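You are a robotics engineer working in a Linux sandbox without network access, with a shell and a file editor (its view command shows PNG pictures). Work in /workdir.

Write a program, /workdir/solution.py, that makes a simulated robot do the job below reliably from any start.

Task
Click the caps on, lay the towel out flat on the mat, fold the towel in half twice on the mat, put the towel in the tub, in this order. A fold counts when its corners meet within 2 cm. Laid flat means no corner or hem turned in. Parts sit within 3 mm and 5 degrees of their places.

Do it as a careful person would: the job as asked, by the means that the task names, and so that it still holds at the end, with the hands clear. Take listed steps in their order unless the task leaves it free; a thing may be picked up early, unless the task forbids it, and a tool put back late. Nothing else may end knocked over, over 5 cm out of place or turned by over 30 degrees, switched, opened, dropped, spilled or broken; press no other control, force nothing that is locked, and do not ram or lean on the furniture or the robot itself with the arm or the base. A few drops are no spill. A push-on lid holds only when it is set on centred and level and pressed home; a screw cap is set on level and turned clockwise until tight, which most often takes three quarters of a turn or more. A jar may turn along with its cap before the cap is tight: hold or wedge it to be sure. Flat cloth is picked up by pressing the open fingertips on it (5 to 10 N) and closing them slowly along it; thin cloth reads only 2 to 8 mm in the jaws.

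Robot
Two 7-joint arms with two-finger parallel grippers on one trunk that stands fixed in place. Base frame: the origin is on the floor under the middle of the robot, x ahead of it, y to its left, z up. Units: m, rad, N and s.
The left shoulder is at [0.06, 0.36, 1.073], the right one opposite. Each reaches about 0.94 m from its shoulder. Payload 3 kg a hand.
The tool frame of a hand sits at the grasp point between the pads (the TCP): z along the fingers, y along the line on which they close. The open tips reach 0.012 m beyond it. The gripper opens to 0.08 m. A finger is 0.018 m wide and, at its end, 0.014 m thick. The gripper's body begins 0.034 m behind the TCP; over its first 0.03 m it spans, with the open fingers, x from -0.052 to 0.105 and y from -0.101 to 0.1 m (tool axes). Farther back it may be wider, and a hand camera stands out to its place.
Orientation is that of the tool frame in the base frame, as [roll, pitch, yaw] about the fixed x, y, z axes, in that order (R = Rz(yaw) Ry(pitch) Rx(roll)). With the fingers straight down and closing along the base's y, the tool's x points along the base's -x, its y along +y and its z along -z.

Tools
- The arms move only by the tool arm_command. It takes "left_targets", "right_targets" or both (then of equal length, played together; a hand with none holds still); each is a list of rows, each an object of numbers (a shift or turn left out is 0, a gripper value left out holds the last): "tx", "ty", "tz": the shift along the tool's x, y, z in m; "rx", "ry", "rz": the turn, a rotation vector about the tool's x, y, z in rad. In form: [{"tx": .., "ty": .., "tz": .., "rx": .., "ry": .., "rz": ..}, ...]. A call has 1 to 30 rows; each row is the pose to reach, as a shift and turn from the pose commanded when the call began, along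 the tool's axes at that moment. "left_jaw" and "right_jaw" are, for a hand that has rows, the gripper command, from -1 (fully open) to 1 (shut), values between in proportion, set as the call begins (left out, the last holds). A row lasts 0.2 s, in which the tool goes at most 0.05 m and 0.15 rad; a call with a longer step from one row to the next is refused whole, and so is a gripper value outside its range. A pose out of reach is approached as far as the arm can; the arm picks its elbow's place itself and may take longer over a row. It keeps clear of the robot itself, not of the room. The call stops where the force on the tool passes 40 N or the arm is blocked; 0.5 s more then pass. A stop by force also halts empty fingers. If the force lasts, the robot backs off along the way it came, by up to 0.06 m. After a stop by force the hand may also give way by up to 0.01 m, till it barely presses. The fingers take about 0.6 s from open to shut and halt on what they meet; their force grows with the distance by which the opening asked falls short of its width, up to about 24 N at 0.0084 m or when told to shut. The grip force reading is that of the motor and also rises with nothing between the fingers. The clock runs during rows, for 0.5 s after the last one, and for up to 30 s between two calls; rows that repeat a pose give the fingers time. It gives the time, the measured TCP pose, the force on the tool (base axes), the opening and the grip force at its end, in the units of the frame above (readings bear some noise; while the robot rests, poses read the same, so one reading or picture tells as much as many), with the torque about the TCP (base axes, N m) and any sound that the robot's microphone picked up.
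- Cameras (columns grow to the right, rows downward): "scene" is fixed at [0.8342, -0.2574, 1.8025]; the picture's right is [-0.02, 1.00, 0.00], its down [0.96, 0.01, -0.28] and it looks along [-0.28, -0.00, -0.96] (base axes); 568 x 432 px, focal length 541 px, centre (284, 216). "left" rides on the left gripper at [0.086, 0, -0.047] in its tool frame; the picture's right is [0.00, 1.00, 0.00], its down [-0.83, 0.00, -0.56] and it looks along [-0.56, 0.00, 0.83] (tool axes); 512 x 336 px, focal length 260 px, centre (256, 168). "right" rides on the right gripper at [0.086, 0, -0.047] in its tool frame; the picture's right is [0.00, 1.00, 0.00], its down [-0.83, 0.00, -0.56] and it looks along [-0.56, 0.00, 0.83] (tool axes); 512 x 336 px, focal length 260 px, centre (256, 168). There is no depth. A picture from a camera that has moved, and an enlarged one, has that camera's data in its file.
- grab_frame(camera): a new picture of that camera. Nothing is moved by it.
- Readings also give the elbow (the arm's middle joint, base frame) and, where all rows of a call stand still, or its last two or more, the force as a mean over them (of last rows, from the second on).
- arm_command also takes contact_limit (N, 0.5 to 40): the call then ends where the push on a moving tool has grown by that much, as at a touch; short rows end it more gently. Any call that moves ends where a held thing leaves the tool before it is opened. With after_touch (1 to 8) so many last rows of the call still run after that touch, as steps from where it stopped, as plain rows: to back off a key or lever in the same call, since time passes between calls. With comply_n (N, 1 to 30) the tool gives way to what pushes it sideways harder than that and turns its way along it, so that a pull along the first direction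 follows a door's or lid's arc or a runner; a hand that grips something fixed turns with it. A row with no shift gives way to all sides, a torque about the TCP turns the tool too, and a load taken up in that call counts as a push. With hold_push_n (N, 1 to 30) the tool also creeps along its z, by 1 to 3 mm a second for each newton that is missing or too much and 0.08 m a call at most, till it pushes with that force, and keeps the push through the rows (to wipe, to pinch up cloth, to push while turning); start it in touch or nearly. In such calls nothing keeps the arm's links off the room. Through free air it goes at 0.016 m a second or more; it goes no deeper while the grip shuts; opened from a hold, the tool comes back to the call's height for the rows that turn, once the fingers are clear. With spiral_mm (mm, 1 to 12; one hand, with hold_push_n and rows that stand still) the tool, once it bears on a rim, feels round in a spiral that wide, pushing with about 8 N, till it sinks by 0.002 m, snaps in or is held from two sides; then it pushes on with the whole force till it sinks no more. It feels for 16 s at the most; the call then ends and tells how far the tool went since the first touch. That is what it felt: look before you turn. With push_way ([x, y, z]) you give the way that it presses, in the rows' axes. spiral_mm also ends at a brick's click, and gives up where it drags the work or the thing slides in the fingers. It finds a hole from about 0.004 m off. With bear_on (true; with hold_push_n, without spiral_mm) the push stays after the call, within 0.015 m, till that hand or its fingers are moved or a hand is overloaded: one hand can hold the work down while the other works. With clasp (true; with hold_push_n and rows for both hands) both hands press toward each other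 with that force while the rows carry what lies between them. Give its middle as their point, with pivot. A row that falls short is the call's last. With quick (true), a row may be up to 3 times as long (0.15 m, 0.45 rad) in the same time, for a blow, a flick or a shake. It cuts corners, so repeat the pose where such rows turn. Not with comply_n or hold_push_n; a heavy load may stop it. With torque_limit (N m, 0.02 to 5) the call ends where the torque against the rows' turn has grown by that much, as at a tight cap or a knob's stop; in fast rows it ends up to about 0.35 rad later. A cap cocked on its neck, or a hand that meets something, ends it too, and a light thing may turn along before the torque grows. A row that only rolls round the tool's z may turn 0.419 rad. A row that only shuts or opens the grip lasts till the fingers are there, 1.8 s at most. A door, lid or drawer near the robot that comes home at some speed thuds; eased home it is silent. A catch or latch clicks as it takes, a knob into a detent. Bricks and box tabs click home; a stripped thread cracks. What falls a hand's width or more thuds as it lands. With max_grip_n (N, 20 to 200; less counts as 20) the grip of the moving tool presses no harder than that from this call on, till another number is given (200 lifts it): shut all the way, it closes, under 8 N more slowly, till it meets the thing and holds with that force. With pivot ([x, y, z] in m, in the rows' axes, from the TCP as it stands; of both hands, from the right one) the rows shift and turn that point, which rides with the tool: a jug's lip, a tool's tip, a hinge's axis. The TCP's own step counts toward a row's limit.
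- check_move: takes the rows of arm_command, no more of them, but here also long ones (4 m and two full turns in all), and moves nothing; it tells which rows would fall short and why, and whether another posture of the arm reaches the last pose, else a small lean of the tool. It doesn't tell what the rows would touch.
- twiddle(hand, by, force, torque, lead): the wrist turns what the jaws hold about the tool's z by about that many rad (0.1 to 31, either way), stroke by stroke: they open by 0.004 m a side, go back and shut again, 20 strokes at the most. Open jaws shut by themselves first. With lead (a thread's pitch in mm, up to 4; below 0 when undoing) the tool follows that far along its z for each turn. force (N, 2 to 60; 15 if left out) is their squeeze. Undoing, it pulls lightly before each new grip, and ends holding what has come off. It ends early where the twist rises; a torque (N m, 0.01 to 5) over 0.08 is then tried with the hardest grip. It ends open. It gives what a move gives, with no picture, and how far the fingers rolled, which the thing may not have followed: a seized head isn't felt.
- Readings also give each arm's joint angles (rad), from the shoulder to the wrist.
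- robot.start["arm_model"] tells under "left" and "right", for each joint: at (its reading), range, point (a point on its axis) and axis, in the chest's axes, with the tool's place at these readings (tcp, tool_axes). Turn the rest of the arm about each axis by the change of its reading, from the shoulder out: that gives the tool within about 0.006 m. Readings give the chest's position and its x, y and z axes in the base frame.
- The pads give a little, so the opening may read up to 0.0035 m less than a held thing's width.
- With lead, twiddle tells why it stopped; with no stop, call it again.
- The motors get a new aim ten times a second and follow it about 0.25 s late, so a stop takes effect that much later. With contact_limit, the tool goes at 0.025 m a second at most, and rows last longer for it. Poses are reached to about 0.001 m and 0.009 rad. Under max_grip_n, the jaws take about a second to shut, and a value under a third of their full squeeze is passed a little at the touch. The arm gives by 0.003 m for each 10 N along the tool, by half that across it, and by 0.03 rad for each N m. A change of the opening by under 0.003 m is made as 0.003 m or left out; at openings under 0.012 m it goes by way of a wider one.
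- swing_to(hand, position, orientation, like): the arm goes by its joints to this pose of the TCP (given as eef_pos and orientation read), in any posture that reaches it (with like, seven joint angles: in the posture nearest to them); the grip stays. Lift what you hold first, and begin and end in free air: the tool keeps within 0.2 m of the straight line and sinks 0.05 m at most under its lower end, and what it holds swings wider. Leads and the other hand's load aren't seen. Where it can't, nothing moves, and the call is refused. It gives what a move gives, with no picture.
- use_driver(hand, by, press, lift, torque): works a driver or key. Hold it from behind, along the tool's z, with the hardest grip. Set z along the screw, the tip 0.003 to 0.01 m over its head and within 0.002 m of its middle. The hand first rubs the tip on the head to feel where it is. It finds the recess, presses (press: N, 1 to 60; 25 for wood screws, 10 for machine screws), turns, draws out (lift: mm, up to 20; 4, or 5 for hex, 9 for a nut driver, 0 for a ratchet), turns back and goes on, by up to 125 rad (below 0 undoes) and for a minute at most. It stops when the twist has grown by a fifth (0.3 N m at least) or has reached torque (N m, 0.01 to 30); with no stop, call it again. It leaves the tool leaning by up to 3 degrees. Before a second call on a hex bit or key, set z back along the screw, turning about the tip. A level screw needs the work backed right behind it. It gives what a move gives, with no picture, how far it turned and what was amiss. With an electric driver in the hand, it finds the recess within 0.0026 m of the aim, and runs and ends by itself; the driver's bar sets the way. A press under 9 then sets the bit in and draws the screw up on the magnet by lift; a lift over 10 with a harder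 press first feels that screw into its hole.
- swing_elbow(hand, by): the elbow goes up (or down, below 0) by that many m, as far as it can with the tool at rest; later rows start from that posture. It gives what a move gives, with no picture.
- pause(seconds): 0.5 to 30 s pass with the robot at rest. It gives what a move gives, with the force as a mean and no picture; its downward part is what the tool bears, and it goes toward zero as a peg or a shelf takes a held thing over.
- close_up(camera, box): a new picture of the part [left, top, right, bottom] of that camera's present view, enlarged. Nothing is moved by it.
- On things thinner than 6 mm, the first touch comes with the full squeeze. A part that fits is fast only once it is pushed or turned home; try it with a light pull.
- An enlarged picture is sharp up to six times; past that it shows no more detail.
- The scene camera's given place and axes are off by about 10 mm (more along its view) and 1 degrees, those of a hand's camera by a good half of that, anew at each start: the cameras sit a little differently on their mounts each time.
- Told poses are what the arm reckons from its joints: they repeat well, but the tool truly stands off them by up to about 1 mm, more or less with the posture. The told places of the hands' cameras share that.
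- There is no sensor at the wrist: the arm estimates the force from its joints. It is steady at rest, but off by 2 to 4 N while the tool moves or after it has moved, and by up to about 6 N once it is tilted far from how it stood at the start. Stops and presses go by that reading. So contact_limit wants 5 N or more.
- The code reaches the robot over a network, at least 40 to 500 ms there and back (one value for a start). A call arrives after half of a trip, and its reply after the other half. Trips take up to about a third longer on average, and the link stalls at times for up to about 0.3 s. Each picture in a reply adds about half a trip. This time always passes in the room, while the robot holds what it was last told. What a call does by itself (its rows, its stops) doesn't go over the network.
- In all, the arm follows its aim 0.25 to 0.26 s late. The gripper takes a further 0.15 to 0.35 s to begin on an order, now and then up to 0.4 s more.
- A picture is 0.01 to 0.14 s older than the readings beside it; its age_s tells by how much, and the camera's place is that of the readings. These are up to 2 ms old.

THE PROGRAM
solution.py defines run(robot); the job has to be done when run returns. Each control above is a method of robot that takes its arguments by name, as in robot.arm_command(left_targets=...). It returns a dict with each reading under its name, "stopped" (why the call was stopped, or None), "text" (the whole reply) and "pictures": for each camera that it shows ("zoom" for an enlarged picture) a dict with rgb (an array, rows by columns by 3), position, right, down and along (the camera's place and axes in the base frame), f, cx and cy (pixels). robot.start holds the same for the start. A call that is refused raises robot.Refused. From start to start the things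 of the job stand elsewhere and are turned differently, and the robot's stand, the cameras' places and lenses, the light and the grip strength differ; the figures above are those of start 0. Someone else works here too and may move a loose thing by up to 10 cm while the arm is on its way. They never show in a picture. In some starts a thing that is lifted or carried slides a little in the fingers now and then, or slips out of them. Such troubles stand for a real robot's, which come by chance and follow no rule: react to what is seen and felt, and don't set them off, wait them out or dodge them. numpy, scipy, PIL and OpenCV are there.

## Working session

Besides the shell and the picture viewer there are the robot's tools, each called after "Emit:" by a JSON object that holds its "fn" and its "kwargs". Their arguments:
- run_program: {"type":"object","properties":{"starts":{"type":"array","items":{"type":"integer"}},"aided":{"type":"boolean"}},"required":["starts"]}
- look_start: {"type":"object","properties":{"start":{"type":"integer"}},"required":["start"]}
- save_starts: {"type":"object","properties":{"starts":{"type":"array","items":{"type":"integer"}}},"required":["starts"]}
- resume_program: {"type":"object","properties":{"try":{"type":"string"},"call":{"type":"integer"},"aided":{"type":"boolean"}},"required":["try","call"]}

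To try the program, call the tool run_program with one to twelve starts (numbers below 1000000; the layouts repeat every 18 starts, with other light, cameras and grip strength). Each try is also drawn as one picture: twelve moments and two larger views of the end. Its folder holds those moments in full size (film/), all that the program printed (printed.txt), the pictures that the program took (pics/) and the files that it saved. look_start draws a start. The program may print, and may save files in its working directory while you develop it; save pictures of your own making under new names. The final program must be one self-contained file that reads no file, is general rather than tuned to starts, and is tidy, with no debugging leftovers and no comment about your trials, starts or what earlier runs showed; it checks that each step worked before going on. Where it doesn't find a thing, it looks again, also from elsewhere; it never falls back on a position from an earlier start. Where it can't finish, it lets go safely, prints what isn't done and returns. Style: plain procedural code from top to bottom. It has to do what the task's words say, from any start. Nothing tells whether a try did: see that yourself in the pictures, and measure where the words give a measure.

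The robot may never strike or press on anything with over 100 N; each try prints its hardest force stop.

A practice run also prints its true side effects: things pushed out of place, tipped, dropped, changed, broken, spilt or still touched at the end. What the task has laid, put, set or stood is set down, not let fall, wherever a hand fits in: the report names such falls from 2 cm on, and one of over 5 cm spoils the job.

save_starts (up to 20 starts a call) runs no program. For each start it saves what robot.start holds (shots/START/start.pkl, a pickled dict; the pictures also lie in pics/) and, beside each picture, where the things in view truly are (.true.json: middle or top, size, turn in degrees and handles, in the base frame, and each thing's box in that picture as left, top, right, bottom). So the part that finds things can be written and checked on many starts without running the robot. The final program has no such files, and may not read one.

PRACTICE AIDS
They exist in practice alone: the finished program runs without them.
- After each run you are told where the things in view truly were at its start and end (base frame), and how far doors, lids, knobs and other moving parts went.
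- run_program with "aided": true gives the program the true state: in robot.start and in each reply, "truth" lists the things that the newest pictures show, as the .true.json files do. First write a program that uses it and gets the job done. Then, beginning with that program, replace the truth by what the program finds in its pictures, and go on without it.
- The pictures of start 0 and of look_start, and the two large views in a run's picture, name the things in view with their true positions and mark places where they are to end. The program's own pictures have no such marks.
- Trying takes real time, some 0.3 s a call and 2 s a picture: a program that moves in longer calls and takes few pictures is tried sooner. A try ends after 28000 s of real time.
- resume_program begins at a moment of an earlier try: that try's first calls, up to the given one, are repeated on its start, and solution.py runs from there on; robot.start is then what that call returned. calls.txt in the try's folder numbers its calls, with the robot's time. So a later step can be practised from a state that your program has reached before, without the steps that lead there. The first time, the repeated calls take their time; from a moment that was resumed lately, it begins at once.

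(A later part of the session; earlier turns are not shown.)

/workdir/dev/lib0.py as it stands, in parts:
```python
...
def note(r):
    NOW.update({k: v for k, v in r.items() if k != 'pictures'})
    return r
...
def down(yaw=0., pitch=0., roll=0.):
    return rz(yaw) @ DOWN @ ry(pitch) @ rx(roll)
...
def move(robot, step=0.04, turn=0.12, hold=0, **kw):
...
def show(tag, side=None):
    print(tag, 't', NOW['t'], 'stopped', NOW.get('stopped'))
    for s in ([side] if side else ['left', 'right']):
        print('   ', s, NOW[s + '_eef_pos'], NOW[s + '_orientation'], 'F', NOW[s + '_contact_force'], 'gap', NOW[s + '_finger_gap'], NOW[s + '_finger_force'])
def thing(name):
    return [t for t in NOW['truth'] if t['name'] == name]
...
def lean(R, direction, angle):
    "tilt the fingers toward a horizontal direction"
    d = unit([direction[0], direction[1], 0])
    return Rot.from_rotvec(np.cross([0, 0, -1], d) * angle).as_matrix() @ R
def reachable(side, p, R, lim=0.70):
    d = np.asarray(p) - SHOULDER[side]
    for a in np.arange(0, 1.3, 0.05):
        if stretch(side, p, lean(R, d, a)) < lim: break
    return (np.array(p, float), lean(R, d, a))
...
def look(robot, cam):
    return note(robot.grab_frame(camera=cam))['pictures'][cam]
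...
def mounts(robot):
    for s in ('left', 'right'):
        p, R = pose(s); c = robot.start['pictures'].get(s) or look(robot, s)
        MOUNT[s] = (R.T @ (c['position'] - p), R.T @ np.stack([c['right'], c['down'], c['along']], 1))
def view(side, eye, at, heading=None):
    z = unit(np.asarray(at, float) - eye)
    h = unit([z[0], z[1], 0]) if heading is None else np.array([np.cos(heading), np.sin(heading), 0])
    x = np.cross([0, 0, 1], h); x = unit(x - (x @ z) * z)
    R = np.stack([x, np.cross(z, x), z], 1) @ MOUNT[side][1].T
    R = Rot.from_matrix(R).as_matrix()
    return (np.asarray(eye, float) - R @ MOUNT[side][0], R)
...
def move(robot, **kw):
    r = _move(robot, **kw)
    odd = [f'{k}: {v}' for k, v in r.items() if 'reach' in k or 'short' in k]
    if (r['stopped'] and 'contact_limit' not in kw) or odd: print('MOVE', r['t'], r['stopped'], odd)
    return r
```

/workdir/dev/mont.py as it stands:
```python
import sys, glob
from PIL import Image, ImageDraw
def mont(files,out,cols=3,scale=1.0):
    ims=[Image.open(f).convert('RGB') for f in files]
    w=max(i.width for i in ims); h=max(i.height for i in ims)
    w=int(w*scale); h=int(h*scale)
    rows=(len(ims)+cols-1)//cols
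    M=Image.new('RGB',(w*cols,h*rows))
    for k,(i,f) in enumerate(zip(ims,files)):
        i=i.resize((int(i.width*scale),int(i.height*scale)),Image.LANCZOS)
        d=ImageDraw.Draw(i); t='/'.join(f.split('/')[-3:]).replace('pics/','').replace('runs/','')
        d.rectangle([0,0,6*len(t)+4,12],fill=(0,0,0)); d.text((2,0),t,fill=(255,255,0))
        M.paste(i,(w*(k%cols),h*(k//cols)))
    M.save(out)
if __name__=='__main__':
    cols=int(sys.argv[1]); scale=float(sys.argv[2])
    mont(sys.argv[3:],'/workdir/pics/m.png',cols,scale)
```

Emit:
{"fn": "run_program", "kwargs": {"starts": [0,2,16,1,14,13], "aided": true}}

```text
start 0: the program ran to its end; ended at 12 s after 7 calls; force stops 0; side effects: none; picture: runs/005_start0/film.png
truly, at the start (base frame, m): glue manifold middle [0.608, -0.524, 0.763], turned 174.0 degrees; yellow port cap middle [0.719, -0.497, 0.749], turned -79.0 degrees; yellow port cap middle [0.585, -0.6, 0.749], turned -129.0 degrees; yellow port cap middle [0.468, -0.465, 0.749], turned 120.0 degrees; yellow port cap middle [0.453, -0.558, 0.749], turned -37.0 degrees; towel middle [0.77, 0.027, 0.756], its own corners [[0.745, 0.028, 0.741], [0.714, -0.04, 0.756], [0.729, 0.003, 0.777], [0.832, 0.138, 0.741]], 28% lying open; mat top [0.64, -0.255, 0.741], turned -90.0 degrees; tub middle [0.54, 0.07, 0.765], turned -90.0 degrees; burnt screen middle [0.89, -0.095, 0.765], turned -90.0 degrees; new screen middle [0.875, -0.155, 0.765], turned -90.0 degrees; screen retainer middle [0.92, -0.035, 0.745], turned -90.0 degrees
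truly, at the end (base frame, m): glue manifold middle [0.608, -0.524, 0.763], turned 174.0 degrees; yellow port cap middle [0.719, -0.497, 0.749], turned -79.0 degrees; yellow port cap middle [0.585, -0.6, 0.749], turned -129.0 degrees; yellow port cap middle [0.468, -0.465, 0.749], turned 120.0 degrees; towel middle [0.77, 0.027, 0.756], its own corners [[0.745, 0.028, 0.741], [0.714, -0.04, 0.756], [0.729, 0.003, 0.777], [0.832, 0.138, 0.741]], 28% lying open; mat top [0.64, -0.255, 0.741], turned -90.0 degrees; tub top [0.54, 0.07, 0.744], turned -90.0 degrees; screen retainer middle [0.92, -0.035, 0.745], turned -90.0 degrees; burnt screen middle [0.89, -0.095, 0.765], turned -90.0 degrees; new screen middle [0.875, -0.155, 0.765], turned -90.0 degrees; tub middle [0.54, 0.07, 0.765], turned -90.0 degrees; glue filter base middle [0.895, -0.27, 0.803], turned -90.0 degrees; scrap tray middle [0.82, -0.525, 0.755], turned -90.0 degrees; filter bell middle [0.885, -0.395, 0.777], turned -90.0 degrees
{'left': (array([ 0.08600016,  0.0002207 , -0.04780014]), array([[-8.07346199e-04, -8.26900447e-01, -5.62400435e-01],
       [ 1.00000060e+00, -8.43242870e-04, -7.66261583e-05],
       [-3.92653978e-04, -5.62399599e-01,  8.26900191e-01]])), 'right': (array([ 0.08550022,  0.00037783, -0.04809978]), array([[ 1.92653625e-04, -8.27000151e-01, -5.62299901e-01],
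       [ 1.00000006e+00,  3.23373674e-04, -1.56875455e-04],
       [ 2.92653644e-04, -5.62299907e-01,  8.27000052e-01]]))}
corner [0.836 0.134] [-0.83570548 -0.54917789] [ 0.62188214 -0.78311085] [0.832 0.138 0.741]
yaw -0.15913615377699464
MOVE 6.0 None ['left hand out of reach, approached as far as the arm can: row 7 (row 7: the arm is stretched; short by 0.022 m and 0.0 rad)']
MOVE 7.9 None ['left hand out of reach, approached as far as the arm can: row 6 (row 6: the arm is stretched; short by 0.005 m and 0.0 rad)']
pinch t 11.5 stopped None
    left [0.8288, 0.1256, 0.7765] [-3.084, 0.001, 2.986] F [2.1, -0.8, -1.5] gap 0.0 0.1

start 2: the program ran to its end; ended at 9 s after 7 calls; force stops 1, the hardest at 59 N; side effects: none; picture: runs/005_start2/film.png
truly, at the start (base frame, m): glue manifold middle [0.472, -0.353, 0.764], turned -76.0 degrees; yellow port cap middle [0.345, -0.493, 0.749], turned -166.0 degrees; yellow port cap middle [0.463, -0.461, 0.749], turned 159.0 degrees; yellow port cap middle [0.516, -0.494, 0.749], turned -116.0 degrees; yellow port cap middle [0.598, -0.404, 0.749], turned 155.0 degrees; towel middle [0.661, 0.234, 0.758], its own corners [[0.644, 0.229, 0.741], [0.655, 0.162, 0.757], [0.633, 0.174, 0.763], [0.666, 0.358, 0.741]], 26% lying open; mat top [0.54, -0.155, 0.741], turned -90.0 degrees; tub top [0.44, 0.17, 0.744], turned -90.0 degrees; tub middle [0.44, 0.17, 0.765], turned -90.0 degrees; scrap tray middle [0.72, -0.425, 0.755], turned -90.0 degrees; filter bell middle [0.785, -0.295, 0.777], turned -90.0 degrees
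truly, at the end (base frame, m): glue manifold middle [0.472, -0.353, 0.764], turned -76.0 degrees; yellow port cap middle [0.345, -0.493, 0.749], turned -166.0 degrees; yellow port cap middle [0.463, -0.461, 0.749], turned 159.0 degrees; yellow port cap middle [0.516, -0.494, 0.749], turned -116.0 degrees; yellow port cap middle [0.598, -0.404, 0.749], turned 155.0 degrees; towel middle [0.661, 0.234, 0.758], its own corners [[0.644, 0.229, 0.741], [0.655, 0.162, 0.757], [0.633, 0.174, 0.763], [0.666, 0.358, 0.741]], 26% lying open; mat top [0.54, -0.155, 0.741], turned -90.0 degrees; tub top [0.44, 0.17, 0.744], turned -90.0 degrees; tub middle [0.44, 0.17, 0.765], turned -90.0 degrees; test record slip middle [0.375, 0.44, 0.881], its own corners [[0.325, 0.474, 0.88], [0.325, 0.406, 0.881], [0.425, 0.406, 0.88], [0.425, 0.474, 0.88]], 100% lying open; screen retainer middle [0.82, 0.065, 0.745], turned -90.0 degrees; burnt screen middle [0.79, 0.005, 0.765], turned -90.0 degrees; new screen middle [0.775, -0.055, 0.765], turned -90.0 degrees; scrap tray middle [0.72, -0.425, 0.755], turned -90.0 degrees; filter bell middle [0.785, -0.295, 0.777], turned -90.0 degrees
{'left': (array([ 0.08539975,  0.00047017, -0.04799981]), array([[-1.39265341e-03, -8.26399559e-01, -5.63099486e-01],
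       [ 9.99999145e-01, -7.60391971e-04, -1.37035407e-03],
       [ 7.07346109e-04, -5.63100356e-01,  8.26399510e-01]])), 'right': (array([ 0.08560022, -0.00032955, -0.04840014]), array([[-1.09265347e-03, -8.26899677e-01, -5.62499546e-01],
       [ 9.99999282e-01, -5.60932757e-04, -1.27020218e-03],
       [ 8.07346174e-04, -5.62500275e-01,  8.26899551e-01]]))}
corner [0.668 0.357] [-0.51449576 -0.85749293] [ 0.8892878  -0.45734801] [0.666 0.358 0.741]
yaw 0.27768303512960846
MOVE 4.2 stopped in row 6 (left hand): the force on the tool passed its limit at 59 N (the readings are from after the stop); the commanded pose is now the measured one []
pinch t 8.7 stopped None
    left [0.6642, 0.329, 0.8492] [-3.102, 0.019, -2.895] F [-1.8, -0.8, 6.2] gap 0.0 0.1

start 16: the program ran to its end; ended at 22 s after 13 calls; force stops 0; side effects: shop towel is still touched; picture: runs/005_start16/film.png
truly, at the start (base frame, m): glue manifold middle [0.429, -0.456, 0.763], turned -176.0 degrees; yellow port cap middle [0.534, -0.395, 0.749], turned -23.0 degrees; yellow port cap middle [0.469, -0.39, 0.749], turned -3.0 degrees; yellow port cap middle [0.588, -0.443, 0.749], turned 110.0 degrees; yellow port cap middle [0.405, -0.378, 0.749], turned 126.0 degrees; towel middle [0.669, 0.133, 0.755], its own corners [[0.649, 0.132, 0.741], [0.621, 0.073, 0.772], [0.629, 0.066, 0.761], [0.703, 0.238, 0.741]], 28% lying open; mat top [0.54, -0.155, 0.741], turned -90.0 degrees; tub top [0.44, 0.17, 0.744], turned -90.0 degrees; burnt screen middle [0.79, 0.005, 0.765], turned -90.0 degrees; new screen middle [0.775, -0.055, 0.765], turned -90.0 degrees; tub middle [0.44, 0.17, 0.765], turned -90.0 degrees; screen retainer middle [0.82, 0.065, 0.745],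 turned -90.0 degrees; glue filter base middle [0.795, -0.17, 0.803], turned -90.0 degrees; scrap tray middle [0.72, -0.425, 0.755], turned -90.0 degrees; filter bell middle [0.785, -0.295, 0.777], turned -90.0 degrees; rubber stamp middle [0.49, 0.455, 0.918], turned -90.0 degrees
truly, at the end (base frame, m): glue manifold middle [0.429, -0.456, 0.763], turned -176.0 degrees; yellow port cap middle [0.534, -0.395, 0.749], turned -23.0 degrees; yellow port cap middle [0.469, -0.39, 0.749], turned -3.0 degrees; yellow port cap middle [0.588, -0.443, 0.749], turned 110.0 degrees; yellow port cap middle [0.405, -0.378, 0.749], turned 126.0 degrees; towel middle [0.62, 0.102, 0.753], its own corners [[0.622, 0.004, 0.745], [0.607, 0.059, 0.742], [0.596, 0.032, 0.748], [0.682, 0.275, 0.763]], 35% lying open; mat top [0.54, -0.155, 0.741], turned -90.0 degrees; tub top [0.44, 0.17, 0.744], turned -90.0 degrees; screen retainer middle [0.82, 0.065, 0.745], turned -90.0 degrees; tub middle [0.44, 0.17, 0.765], turned -90.0 degrees; burnt screen middle [0.79, 0.005, 0.765], turned -90.0 degrees; rubber stamp middle [0.49, 0.455, 0.918], turned -90.0 degrees; new screen middle [0.775, -0.055, 0.765], turned -90.0 degrees; glue filter base middle [0.795, -0.17, 0.803], turned -90.0 degrees; test record slip middle [0.379, 0.512, 0.881], its own corners [[0.329, 0.546, 0.88], [0.329, 0.478, 0.88], [0.429, 0.478, 0.88], [0.429, 0.546, 0.88]], 100% lying open; filter bell middle [0.785, -0.295, 0.777], turned -90.0 degrees
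{'left': (array([ 0.08589973,  0.0002652 , -0.04789985]), array([[ 1.07344927e-04, -8.27100384e-01, -5.62102154e-01],
       [ 1.00000180e+00, -8.41537321e-05,  4.14583598e-04],
       [-3.07345434e-04, -5.62100149e-01,  8.27100391e-01]])), 'right': (array([ 0.08550328,  0.00045977, -0.0480719 ]), array([[ 1.61033981e-03, -8.27429314e-01, -5.61646356e-01],
       [ 1.00000494e+00,  1.18947638e-03,  9.20659236e-04],
       [-9.58785957e-05, -5.61648873e-01,  8.27424530e-01]]))}
corner [0.702 0.242] [-0.69647538 -0.71758069] [ 0.77002156 -0.63801786] [0.703 0.238 0.741]
yaw 0.054200523074337204
pinch t 9.6 stopped None
    left [0.7034, 0.2312, 0.7535] [-3.081, 0.002, -3.088] F [-2.0, 1.2, 7.0] gap 0.0019 16.6
MOVE 15.0 stopped in row 19 (right hand): the arm was blocked (forearm on something outside); the commanded pose is now the measured one []
hang 15.0 ([[0.598, -0.074, 0.86], [0.601, 0.042, 0.741], [0.573, -0.006, 0.852], [0.594, 0.008, 1.129]], 0.16)
hang t 15.0 stopped None
    left [0.5947, 0.0077, 1.1373] [-3.138, -0.002, -3.082] F [-0.2, 0.4, -1.6] gap 0.0019 16.0
    right [0.4579, -0.2752, 1.0633] [3.063, 0.508, -2.349] F [-0.8, 1.2, 0.2] gap 0.0802 0.0
laid 21.9 ([[0.622, 0.004, 0.746], [0.607, 0.059, 0.742], [0.596, 0.032, 0.748], [0.682, 0.275, 0.763]], 0.35)
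laid t 21.9 stopped None
    left [0.6819, 0.2747, 0.7718] [-3.141, 0.004, -3.089] F [0.7, -0.5, -1.5] gap 0.0019 16.5
    right [0.5162, -0.0682, 1.0242] [-3.14, 0.017, -2.266] F [-0.7, 2.3, 0.5] gap 0.0802 0.0
real 75.98797130584717

start 1: the program ran to its end; ended at 21 s after 13 calls; force stops 0; side effects: none; picture: runs/005_start1/film.png
truly, at the start (base frame, m): glue manifold middle [0.603, -0.413, 0.763], turned -91.0 degrees; yellow port cap middle [0.523, -0.399, 0.749], turned -16.0 degrees; yellow port cap middle [0.415, -0.439, 0.749], turned 48.0 degrees; yellow port cap middle [0.362, -0.449, 0.749], turned -148.0 degrees; yellow port cap middle [0.371, -0.409, 0.749], turned 178.0 degrees; towel middle [0.683, 0.158, 0.756], its own corners [[0.659, 0.152, 0.741], [0.666, 0.093, 0.78], [0.669, 0.089, 0.774], [0.68, 0.276, 0.741]], 28% lying open; mat top [0.54, -0.155, 0.741], turned -90.0 degrees; tub top [0.44, 0.17, 0.744], turned -90.0 degrees; tub middle [0.44, 0.17, 0.765], turned -90.0 degrees; scrap tray middle [0.72, -0.425, 0.755], turned -90.0 degrees; filter bell middle [0.785, -0.295, 0.777], turned -90.0 degrees; black thumb nut middle [0.815, -0.36, 0.749], turned -90.0 degrees; rubber stamp middle [0.49, 0.455, 0.918], turned -90.0 degrees; burnt screen middle [0.79, 0.005, 0.765], turned -90.0 degrees; new screen middle [0.775, -0.055, 0.765], turned -90.0 degrees; test record slip middle [0.375, 0.44, 0.881], its own corners [[0.325, 0.474, 0.88], [0.325, 0.406, 0.881], [0.425, 0.406, 0.88], [0.425, 0.474, 0.88]], 100% lying open
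truly, at the end (base frame, m): glue manifold middle [0.603, -0.413, 0.763], turned -91.0 degrees; yellow port cap middle [0.523, -0.399, 0.749], turned -16.0 degrees; yellow port cap middle [0.415, -0.439, 0.749], turned 48.0 degrees; yellow port cap middle [0.362, -0.449, 0.749], turned -148.0 degrees; yellow port cap middle [0.371, -0.409, 0.749], turned 178.0 degrees; towel middle [0.683, 0.162, 0.756], its own corners [[0.659, 0.152, 0.741], [0.66, 0.091, 0.776], [0.67, 0.103, 0.763], [0.675, 0.298, 0.745]], 31% lying open; mat top [0.54, -0.155, 0.741], turned -90.0 degrees; tub top [0.44, 0.17, 0.744], turned -90.0 degrees; screen retainer middle [0.82, 0.065, 0.745], turned -90.0 degrees; tub middle [0.44, 0.17, 0.765], turned -90.0 degrees; burnt screen middle [0.79, 0.005, 0.765], turned -90.0 degrees; rubber stamp middle [0.49, 0.455, 0.918], turned -90.0 degrees; new screen middle [0.775, -0.055, 0.765], turned -90.0 degrees; glue filter base middle [0.795, -0.17, 0.803], turned -90.0 degrees; filter bell middle [0.785, -0.295, 0.777], turned -90.0 degrees
{'left': (array([ 0.0856001 , -0.00016882, -0.04799994]), array([[ 1.07346322e-04, -8.27100151e-01, -5.62100198e-01],
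       [ 1.00000012e+00, -2.19153255e-04,  5.03785542e-04],
       [-5.07346488e-04, -5.62099957e-01,  8.27099863e-01]])), 'right': (array([ 8.61000336e-02,  4.53748342e-05, -4.80000225e-02]), array([[ 1.10734634e-03, -8.26999768e-01, -5.62199587e-01],
       [ 9.99999345e-01,  5.07865232e-04,  1.46588545e-03],
       [-9.07346208e-04, -5.62200254e-01,  8.26999471e-01]]))}
corner [0.671 0.268] [-0.43690396 -0.89950816] [ 0.91914503 -0.3939193 ] [0.68  0.276 0.741]
yaw 1.1659045405098132
pinch t 10.4 stopped None
    left [0.6681, 0.256, 0.7537] [-3.079, -0.003, -1.978] F [-2.3, 0.9, 6.5] gap 0.0016 18.3
MOVE 12.1 stopped in row 4 (left hand): the held thing left the tool; the commanded pose is now the measured one []
hang 12.1 ([[0.659, 0.152, 0.741], [0.66, 0.091, 0.776], [0.67, 0.103, 0.763], [0.675, 0.298, 0.745]], 0.31)
hang t 12.1 stopped None
    left [0.6703, 0.2354, 0.8493] [-3.093, 0.0, -1.978] F [-2.6, 0.5, 0.3] gap 0.0 25.4
    right [0.4404, -0.3551, 1.0499] [3.142, 0.0, -3.142] F [2.0, -0.9, 1.3] gap 0.0799 0.1
laid 20.7 ([[0.659, 0.152, 0.741], [0.66, 0.091, 0.776], [0.67, 0.103, 0.763], [0.675, 0.298, 0.745]], 0.31)
laid t 20.7 stopped None
    left [0.6806, 0.2741, 0.7713] [-3.141, -0.002, -1.976] F [-2.3, -0.3, 0.5] gap 0.0 25.2
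    right [0.5157, -0.0679, 1.0248] [-3.14, 0.021, -2.266] F [0.4, 1.0, 0.3] gap 0.0799 0.1
real 42.984177112579346

start 14: the program ran to its end; ended at 13 s after 7 calls; force stops 0; side effects: shop towel is still touched; picture: runs/005_start14/film.png
truly, at the start (base frame, m): glue manifold middle [0.454, -0.49, 0.763], turned 92.0 degrees; yellow port cap middle [0.579, -0.521, 0.749], turned 92.0 degrees; yellow port cap middle [0.635, -0.436, 0.749], turned -162.0 degrees; yellow port cap middle [0.399, -0.492, 0.749], turned 37.0 degrees; yellow port cap middle [0.587, -0.446, 0.749], turned 100.0 degrees; towel middle [0.733, 0.128, 0.758], its own corners [[0.714, 0.118, 0.741], [0.708, 0.055, 0.756], [0.716, 0.069, 0.768], [0.732, 0.246, 0.741]], 26% lying open; mat top [0.59, -0.205, 0.741], turned -90.0 degrees; tub top [0.49, 0.12, 0.744], turned -90.0 degrees; tub middle [0.49, 0.12, 0.765], turned -90.0 degrees
truly, at the end (base frame, m): glue manifold middle [0.454, -0.49, 0.763], turned 92.0 degrees; yellow port cap middle [0.579, -0.521, 0.749], turned 92.0 degrees; yellow port cap middle [0.635, -0.436, 0.749], turned -162.0 degrees; yellow port cap middle [0.399, -0.492, 0.749], turned 37.0 degrees; yellow port cap middle [0.587, -0.446, 0.749], turned 100.0 degrees; towel middle [0.734, 0.129, 0.756], its own corners [[0.714, 0.118, 0.741], [0.708, 0.055, 0.755], [0.718, 0.071, 0.768], [0.732, 0.241, 0.74]], 27% lying open; mat top [0.59, -0.205, 0.741], turned -90.0 degrees; tub top [0.49, 0.12, 0.744], turned -90.0 degrees; screen retainer middle [0.87, 0.015, 0.745], turned -90.0 degrees; tub middle [0.49, 0.12, 0.765], turned -90.0 degrees; burnt screen middle [0.84, -0.045, 0.765], turned -90.0 degrees; new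 screen middle [0.825, -0.105, 0.765], turned -90.0 degrees; scrap tray middle [0.77, -0.475, 0.755], turned -90.0 degrees; filter bell middle [0.835, -0.345, 0.777], turned -90.0 degrees
{'left': (array([ 0.08569925, -0.00056482, -0.04779967]), array([[ 6.92654058e-04, -8.26601181e-01, -5.62798490e-01],
       [ 9.99999278e-01, -4.17056730e-04,  1.88623161e-03],
       [-1.79265344e-03, -5.62799852e-01,  8.26599027e-01]])), 'right': (array([ 0.08600005, -0.00011357, -0.04809988]), array([[ 1.49265304e-03, -8.26898314e-01, -5.62400402e-01],
       [ 9.99998738e-01,  8.21254012e-04,  1.51267334e-03],
       [-8.92652038e-04, -5.62402021e-01,  8.26898640e-01]]))}
corner [0.729 0.244] [-0.3939193  -0.91914503] [ 0.93742527 -0.34818653] [0.732 0.246 0.741]
yaw -0.40489178628508316
pinch t 12.2 stopped None
    left [0.741, 0.2379, 0.7543] [-3.084, 0.002, 2.733] F [0.7, 0.7, 7.7] gap 0.0 26.3

start 13: the program ran to its end; ended at 22 s after 13 calls; force stops 0; side effects: shop towel is still touched; picture: runs/005_start13/film.png
truly, at the start (base frame, m): glue manifold middle [0.59, -0.35, 0.764], turned -138.0 degrees; yellow port cap middle [0.32, -0.457, 0.749], turned -133.0 degrees; yellow port cap middle [0.409, -0.379, 0.749], turned -95.0 degrees; yellow port cap middle [0.572, -0.497, 0.749], turned -169.0 degrees; yellow port cap middle [0.487, -0.389, 0.749], turned -4.0 degrees; towel middle [0.668, 0.179, 0.756], its own corners [[0.645, 0.176, 0.741], [0.628, 0.117, 0.767], [0.646, 0.11, 0.758], [0.714, 0.3, 0.741]], 31% lying open; mat top [0.54, -0.155, 0.741], turned -90.0 degrees; tub top [0.44, 0.17, 0.744], turned -90.0 degrees; burnt screen middle [0.79, 0.005, 0.765], turned -90.0 degrees; new screen middle [0.775, -0.055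, 0.765], turned -90.0 degrees; scrap tray middle [0.72, -0.425, 0.755], turned -90.0 degrees; tub middle [0.44, 0.17, 0.765], turned -90.0 degrees; screen retainer middle [0.82, 0.065, 0.745], turned -90.0 degrees; glue filter base middle [0.795, -0.17, 0.803], turned -90.0 degrees; filter bell middle [0.785, -0.295, 0.777], turned -90.0 degrees
truly, at the end (base frame, m): glue manifold middle [0.59, -0.35, 0.764], turned -138.0 degrees; yellow port cap middle [0.32, -0.457, 0.749], turned -133.0 degrees; yellow port cap middle [0.409, -0.379, 0.749], turned -95.0 degrees; yellow port cap middle [0.572, -0.497, 0.749], turned -169.0 degrees; yellow port cap middle [0.487, -0.389, 0.749], turned -4.0 degrees; towel middle [0.618, 0.112, 0.752], its own corners [[0.623, 0.021, 0.759], [0.577, 0.048, 0.741], [0.633, 0.033, 0.743], [0.684, 0.274, 0.759]], 37% lying open; mat top [0.54, -0.155, 0.741], turned -90.0 degrees; tub top [0.44, 0.17, 0.744], turned -90.0 degrees; screen retainer middle [0.82, 0.065, 0.745], turned -90.0 degrees; tub middle [0.44, 0.17, 0.765], turned -90.0 degrees; burnt screen middle [0.79, 0.005, 0.765], turned -90.0 degrees; rubber stamp middle [0.49, 0.455, 0.918], turned -90.0 degrees; new screen middle [0.775, -0.055, 0.765], turned -90.0 degrees; test record slip middle [0.375, 0.44, 0.881], its own corners [[0.325, 0.474, 0.88], [0.325, 0.406, 0.881], [0.425, 0.406, 0.88], [0.425, 0.474, 0.88]], 100% lying open; glue filter base middle [0.795, -0.17, 0.803], turned -90.0 degrees; filter bell middle [0.785, -0.295, 0.777], turned -90.0 degrees
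truly, parts that move: press lever turns from 0 (shut) to 105 (open) degrees: -0 at the start, -0 to -0 on the way, -0 at the end
{'left': (array([ 0.08560016,  0.00033674, -0.04790021]), array([[ 4.07346399e-04, -8.26399728e-01, -5.63100279e-01],
       [ 1.00000027e+00,  5.02907659e-04, -8.08541782e-05],
       [ 3.07346336e-04, -5.63100397e-01,  8.26400193e-01]])), 'right': (array([ 0.08540012, -0.00024554, -0.0483001 ]), array([[-5.07346391e-04, -8.26700135e-01, -5.62699587e-01],
       [ 9.99999427e-01,  3.92460496e-04, -1.46596692e-03],
       [ 1.30734627e-03, -5.62699887e-01,  8.26699471e-01]]))}
corner [0.71  0.297] [-0.79178226 -0.61080345] [ 0.69542143 -0.71860214] [0.714 0.3   0.741]
yaw -0.07235760099690114
pinch t 10.1 stopped None
    left [0.7105, 0.2922, 0.7537] [-3.079, 0.002, 3.068] F [-1.4, -0.4, 7.2] gap 0.0021 21.8
MOVE 15.4 stopped in row 20 (right hand): the arm was blocked (forearm on something outside); the commanded pose is now the measured one []
hang 15.4 ([[0.593, -0.067, 0.882], [0.58, 0.052, 0.741], [0.577, -0.023, 0.867], [0.591, 0.006, 1.131]], 0.17)
hang t 15.4 stopped None
    left [0.5886, 0.0053, 1.1441] [3.14, -0.002, 3.076] F [-0.9, -0.2, -0.1] gap 0.0021 21.8
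    right [0.4588, -0.2692, 1.0634] [3.07, 0.553, -2.279] F [-2.1, -1.0, -2.1] gap 0.0801 0.0
laid 22.2 ([[0.623, 0.021, 0.759], [0.577, 0.048, 0.741], [0.633, 0.033, 0.743], [0.684, 0.274, 0.759]], 0.37)
laid t 22.2 stopped None
    left [0.6811, 0.274, 0.772] [-3.138, 0.004, 3.068] F [-0.2, 1.0, -0.1] gap 0.0021 22.4
    right [0.5149, -0.0695, 1.025] [-3.14, 0.023, -2.267] F [-0.5, -2.3, -0.5] gap 0.0801 0.1
real 77.54052925109863
```

```bash
cd /workdir;  python3 dev/mont.py 5 0.75 $(for s in 0 2 16 1 14 13; do ls runs/005_start$s/pics/*.png | grep -v 000_ | head -5; done)
```

```text
(no output)
```

View /workdir/pics/m.png

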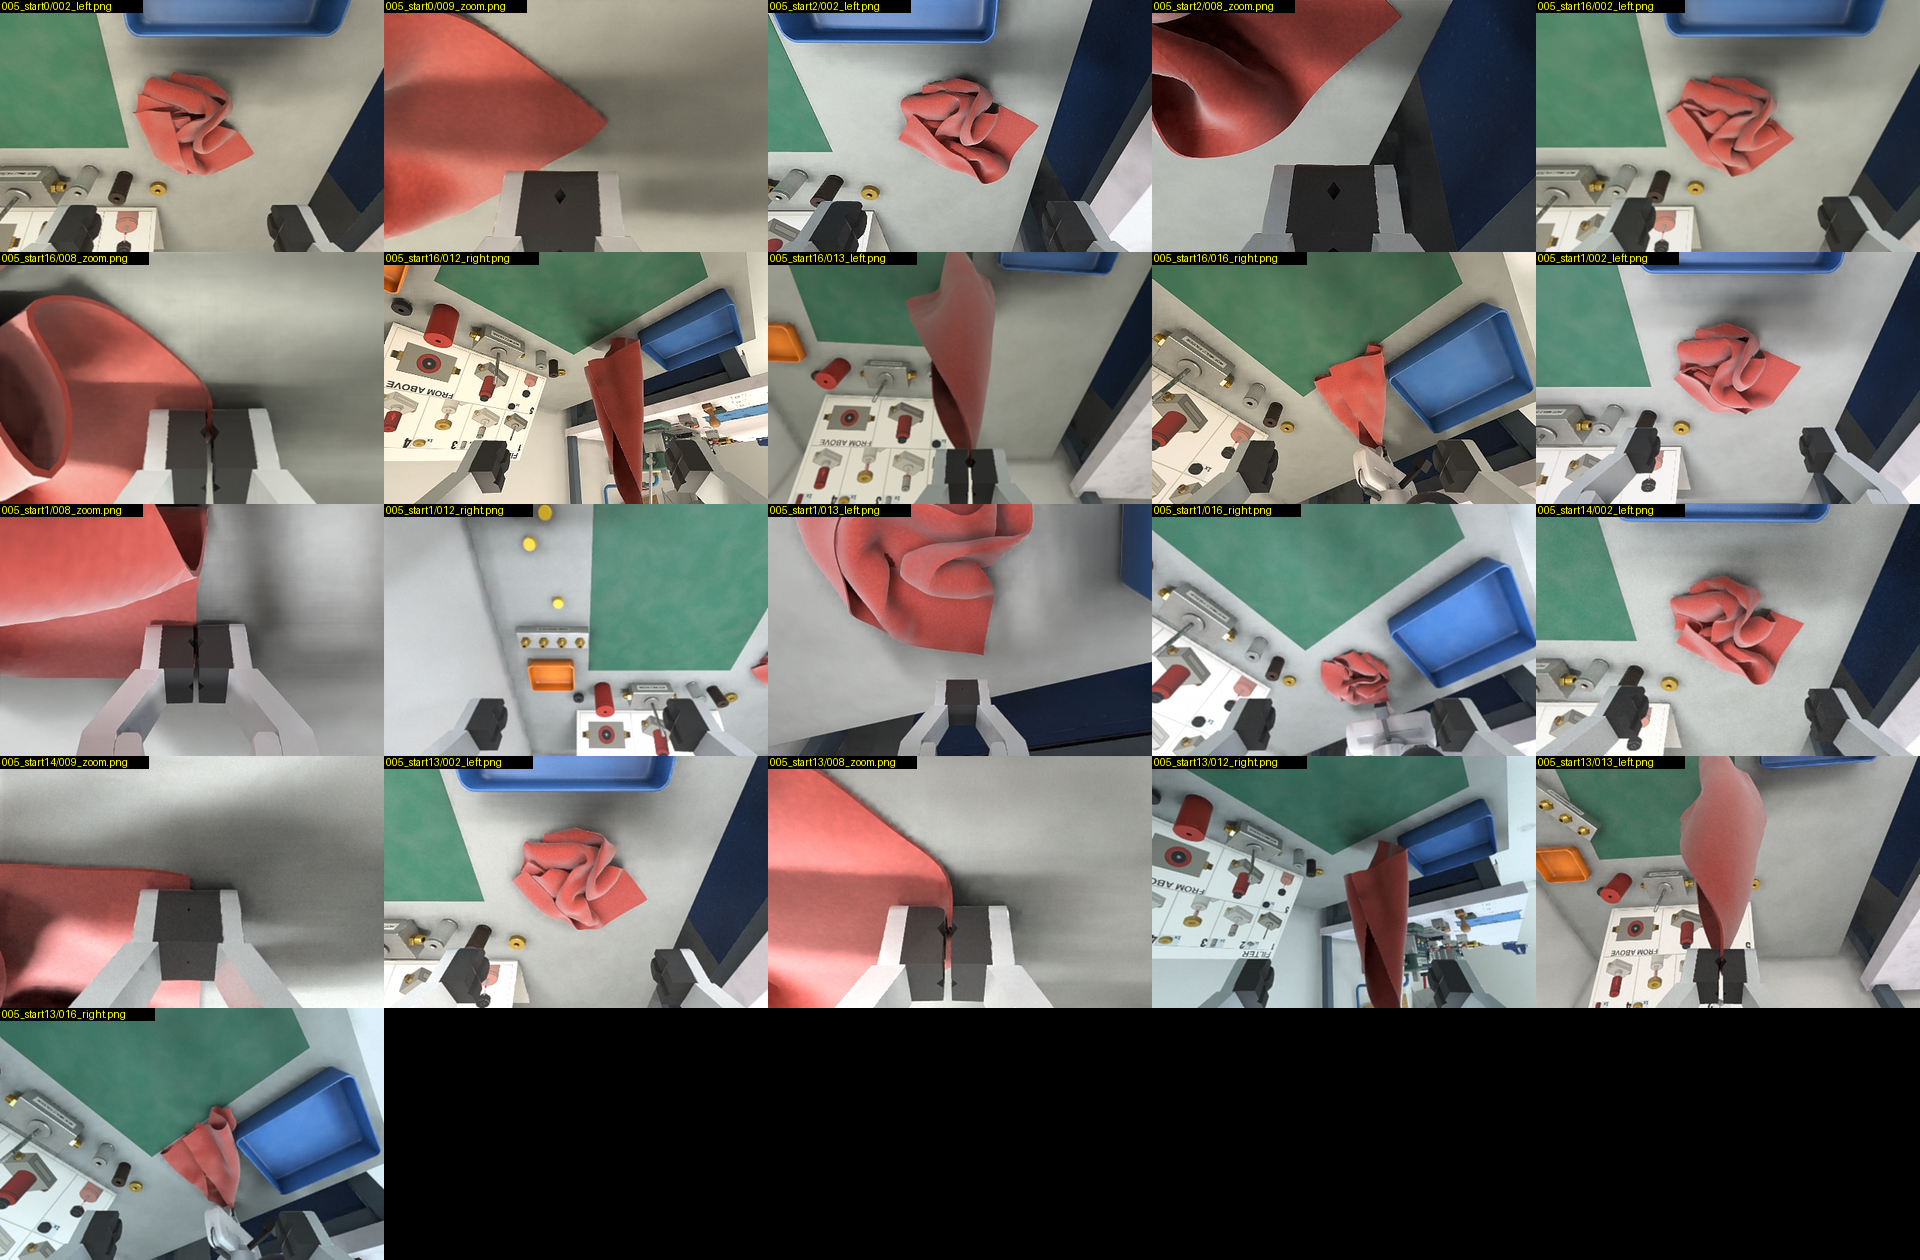

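```bash
cd /workdir; ls runs/005_start16/film runs/005_start2/film | tr '\n' ' '; python3 dev/mont.py 3 1 runs/005_start16/film/0[78]* runs/005_start2/film/11*  runs/005_start16/pics/012_right.png runs/005_start16/pics/016_right.png runs/005_start13/pics/016_right.png
```

```text
runs/005_start16/film: 00_0s.png 01_0s.png 02_5s.png 03_5s.png 04_5s.png 05_15s.png 06_15s.png 07_22s.png 08_22s.png 09_22s.png 10_22s.png 11_22s.png  runs/005_start2/film: 00_0s.png 01_0s.png 02_0s.png 03_5s.png 04_5s.png 05_5s.png 06_5s.png 07_5s.png 08_5s.png 09_9s.png 10_9s.png 11_9s.png 
```

View /workdir/pics/m.png

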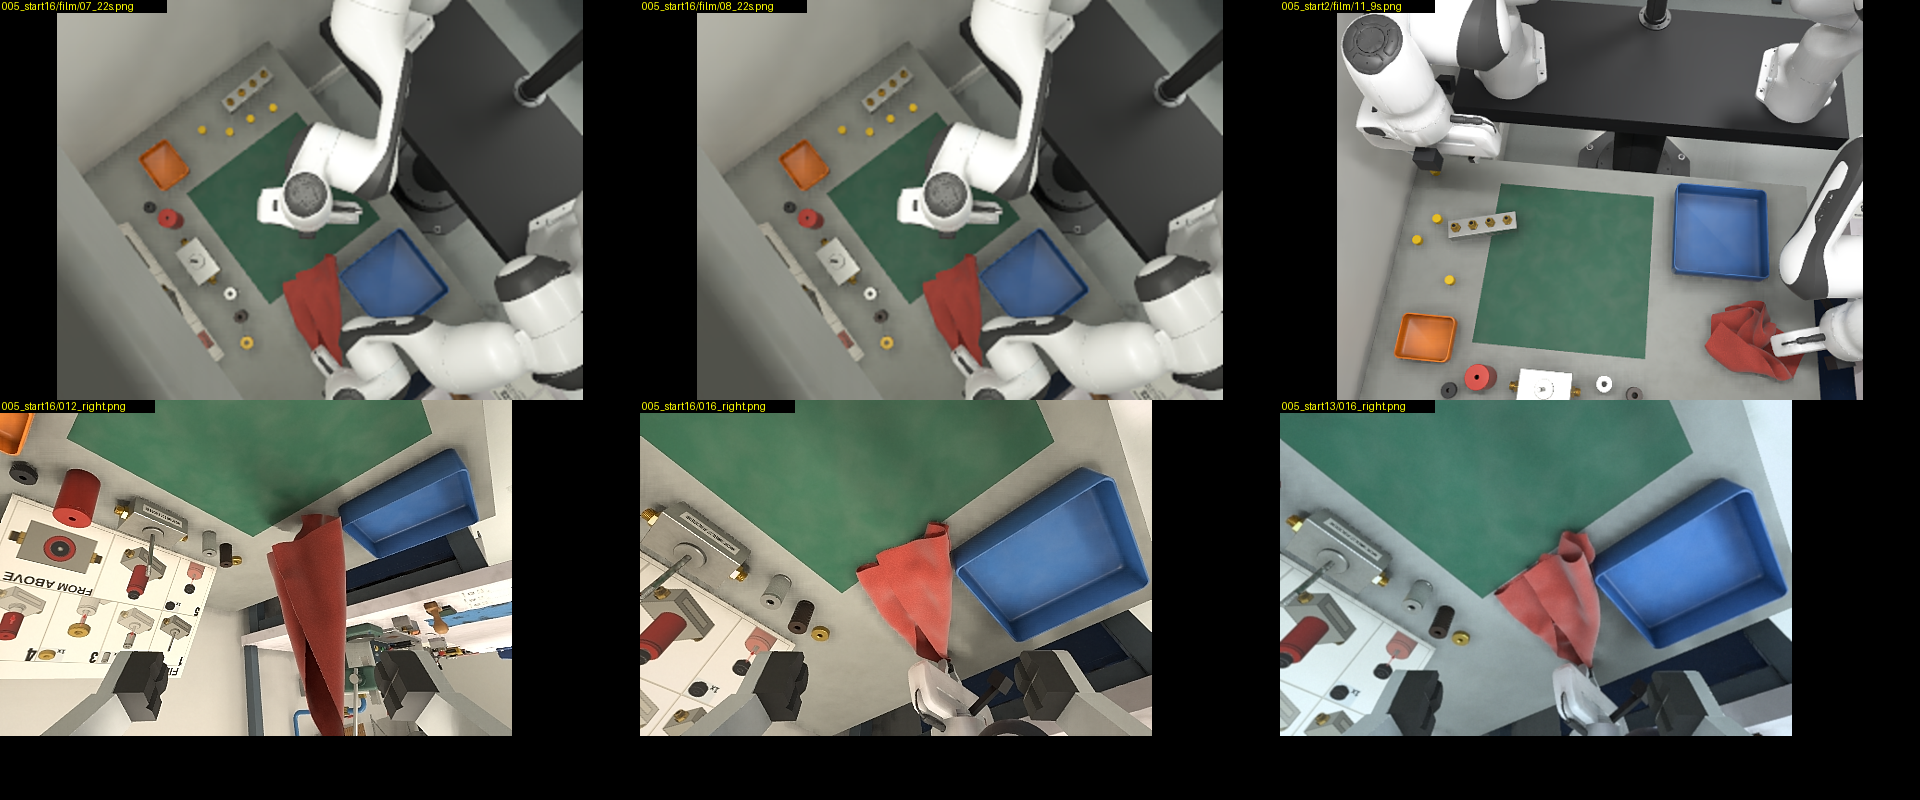

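```bash
cd /workdir; cat > dev/logp.py <<'E'
class Log:
    def __init__(self, robot):
        self.r = robot; self.start = robot.start; self.Refused = robot.Refused; self.n = 0
        self.put('start', {}, robot.start)
    def put(self, name, kw, r):
        import json
        with open('log.jsonl', 'a') as f:
            f.write(json.dumps({'n': self.n, 'call': name, 'kw': kw, 'r': {k: v for k, v in r.items() if k not in ('pictures', 'text')}}, default=lambda o: np.asarray(o).tolist()) + '\n')
    def __getattr__(self, name):
        def f(**kw):
            r = getattr(self.r, name)(**kw); self.n += 1; self.put(name, kw, r); return r
        return f
E
cat > dev/x3.py <<'E'
def run(robot):
    robot = Log(robot)
    note(robot.start); t0 = time.time(); mounts(robot)
    M = np.array(thing('mat')[0]['top'])
    move(robot, right=(M + [-0.05, -0.25, 0.15], down(0)), left=(M + [0.05, 0.42, 0.25], down(0)), right_jaw=1, left_jaw=1)
    move(robot, right=(M + [-0.05, -0.36, 0.15], down(0)), step=0.004, contact_limit=5); show('wall', 'right')
    move(robot, right=(M + [-0.05, -0.2, 0.15], down(0)))
    move(robot, right=(M + [-0.05, -0.28, 0.15], down(np.pi / 2)))
    move(robot, right=(M + [-0.05, -0.38, 0.15], down(np.pi / 2)), step=0.004, contact_limit=5); show('wall cam side', 'right') if 0 else None
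    show('wall2', 'right')
    move(robot, right=(M + [-0.05, -0.2, 0.15], down(np.pi / 2)))
    move(robot, right=(M + [-0.05, -0.2, 0.15], down(0)))
    move(robot, right=(M + [-0.05, -0.28, 0.15], down(-np.pi / 2)))
    move(robot, right=(M + [-0.05, -0.38, 0.15], down(-np.pi / 2)), step=0.004, contact_limit=5); show('wall3', 'right')
    move(robot, right=(M + [-0.05, -0.2, 0.15], down(-np.pi / 2)))
    move(robot, right=(M + [-0.05, -0.2, 0.25], down(0)))
    move(robot, left=(M + [0.08, 0.42, 0.08], down(0)))
    move(robot, left=(M + [0.08, 0.52, 0.08], down(0)), step=0.004, contact_limit=5); show('counter', 'left')
    move(robot, left=[(M + [0.08, 0.4, 0.08], down(0)), (M + [-0.05, 0.25, 0.2], down(0))], left_jaw=-1)
    move(robot, right=view('right', M + [-0.05, -0.15, 0.35], M + [-0.05, 0.25, 0.32], np.pi / 2) if 0 else (M + [-0.05, -0.1, 0.25], lean(down(np.pi / 2), [0, 1], 0.8)))
    look(robot, 'right'); show('see')
    move(robot, left=(M + [-0.05, 0.25, 0.2], down(-np.pi / 2)))
    look(robot, 'right'); show('see')
    move(robot, left=(M + [-0.05, 0.25, 0.2], down(0)), right=(M + [-0.05, -0.15, 0.25], down(0)))
    rng = np.random.default_rng(1)
    for i in range(12):
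        move(robot, right=reachable('right', M + rng.uniform([-0.2, -0.2, 0.15], [0.15, -0.08, 0.4]), lean(down(rng.uniform(-1.2, 1.2)), rng.normal(size=2), rng.uniform(0, 0.5))),
             left=reachable('left', M + rng.uniform([-0.2, 0.2, 0.2], [0.1, 0.3, 0.4]), lean(down(rng.uniform(-1.2, 1.2)), rng.normal(size=2), rng.uniform(0, 0.5))))
    print('real', time.time() - t0)
E
cat dev/lib0.py dev/logp.py dev/x3.py > solution.py
```

```text
(no output)
```

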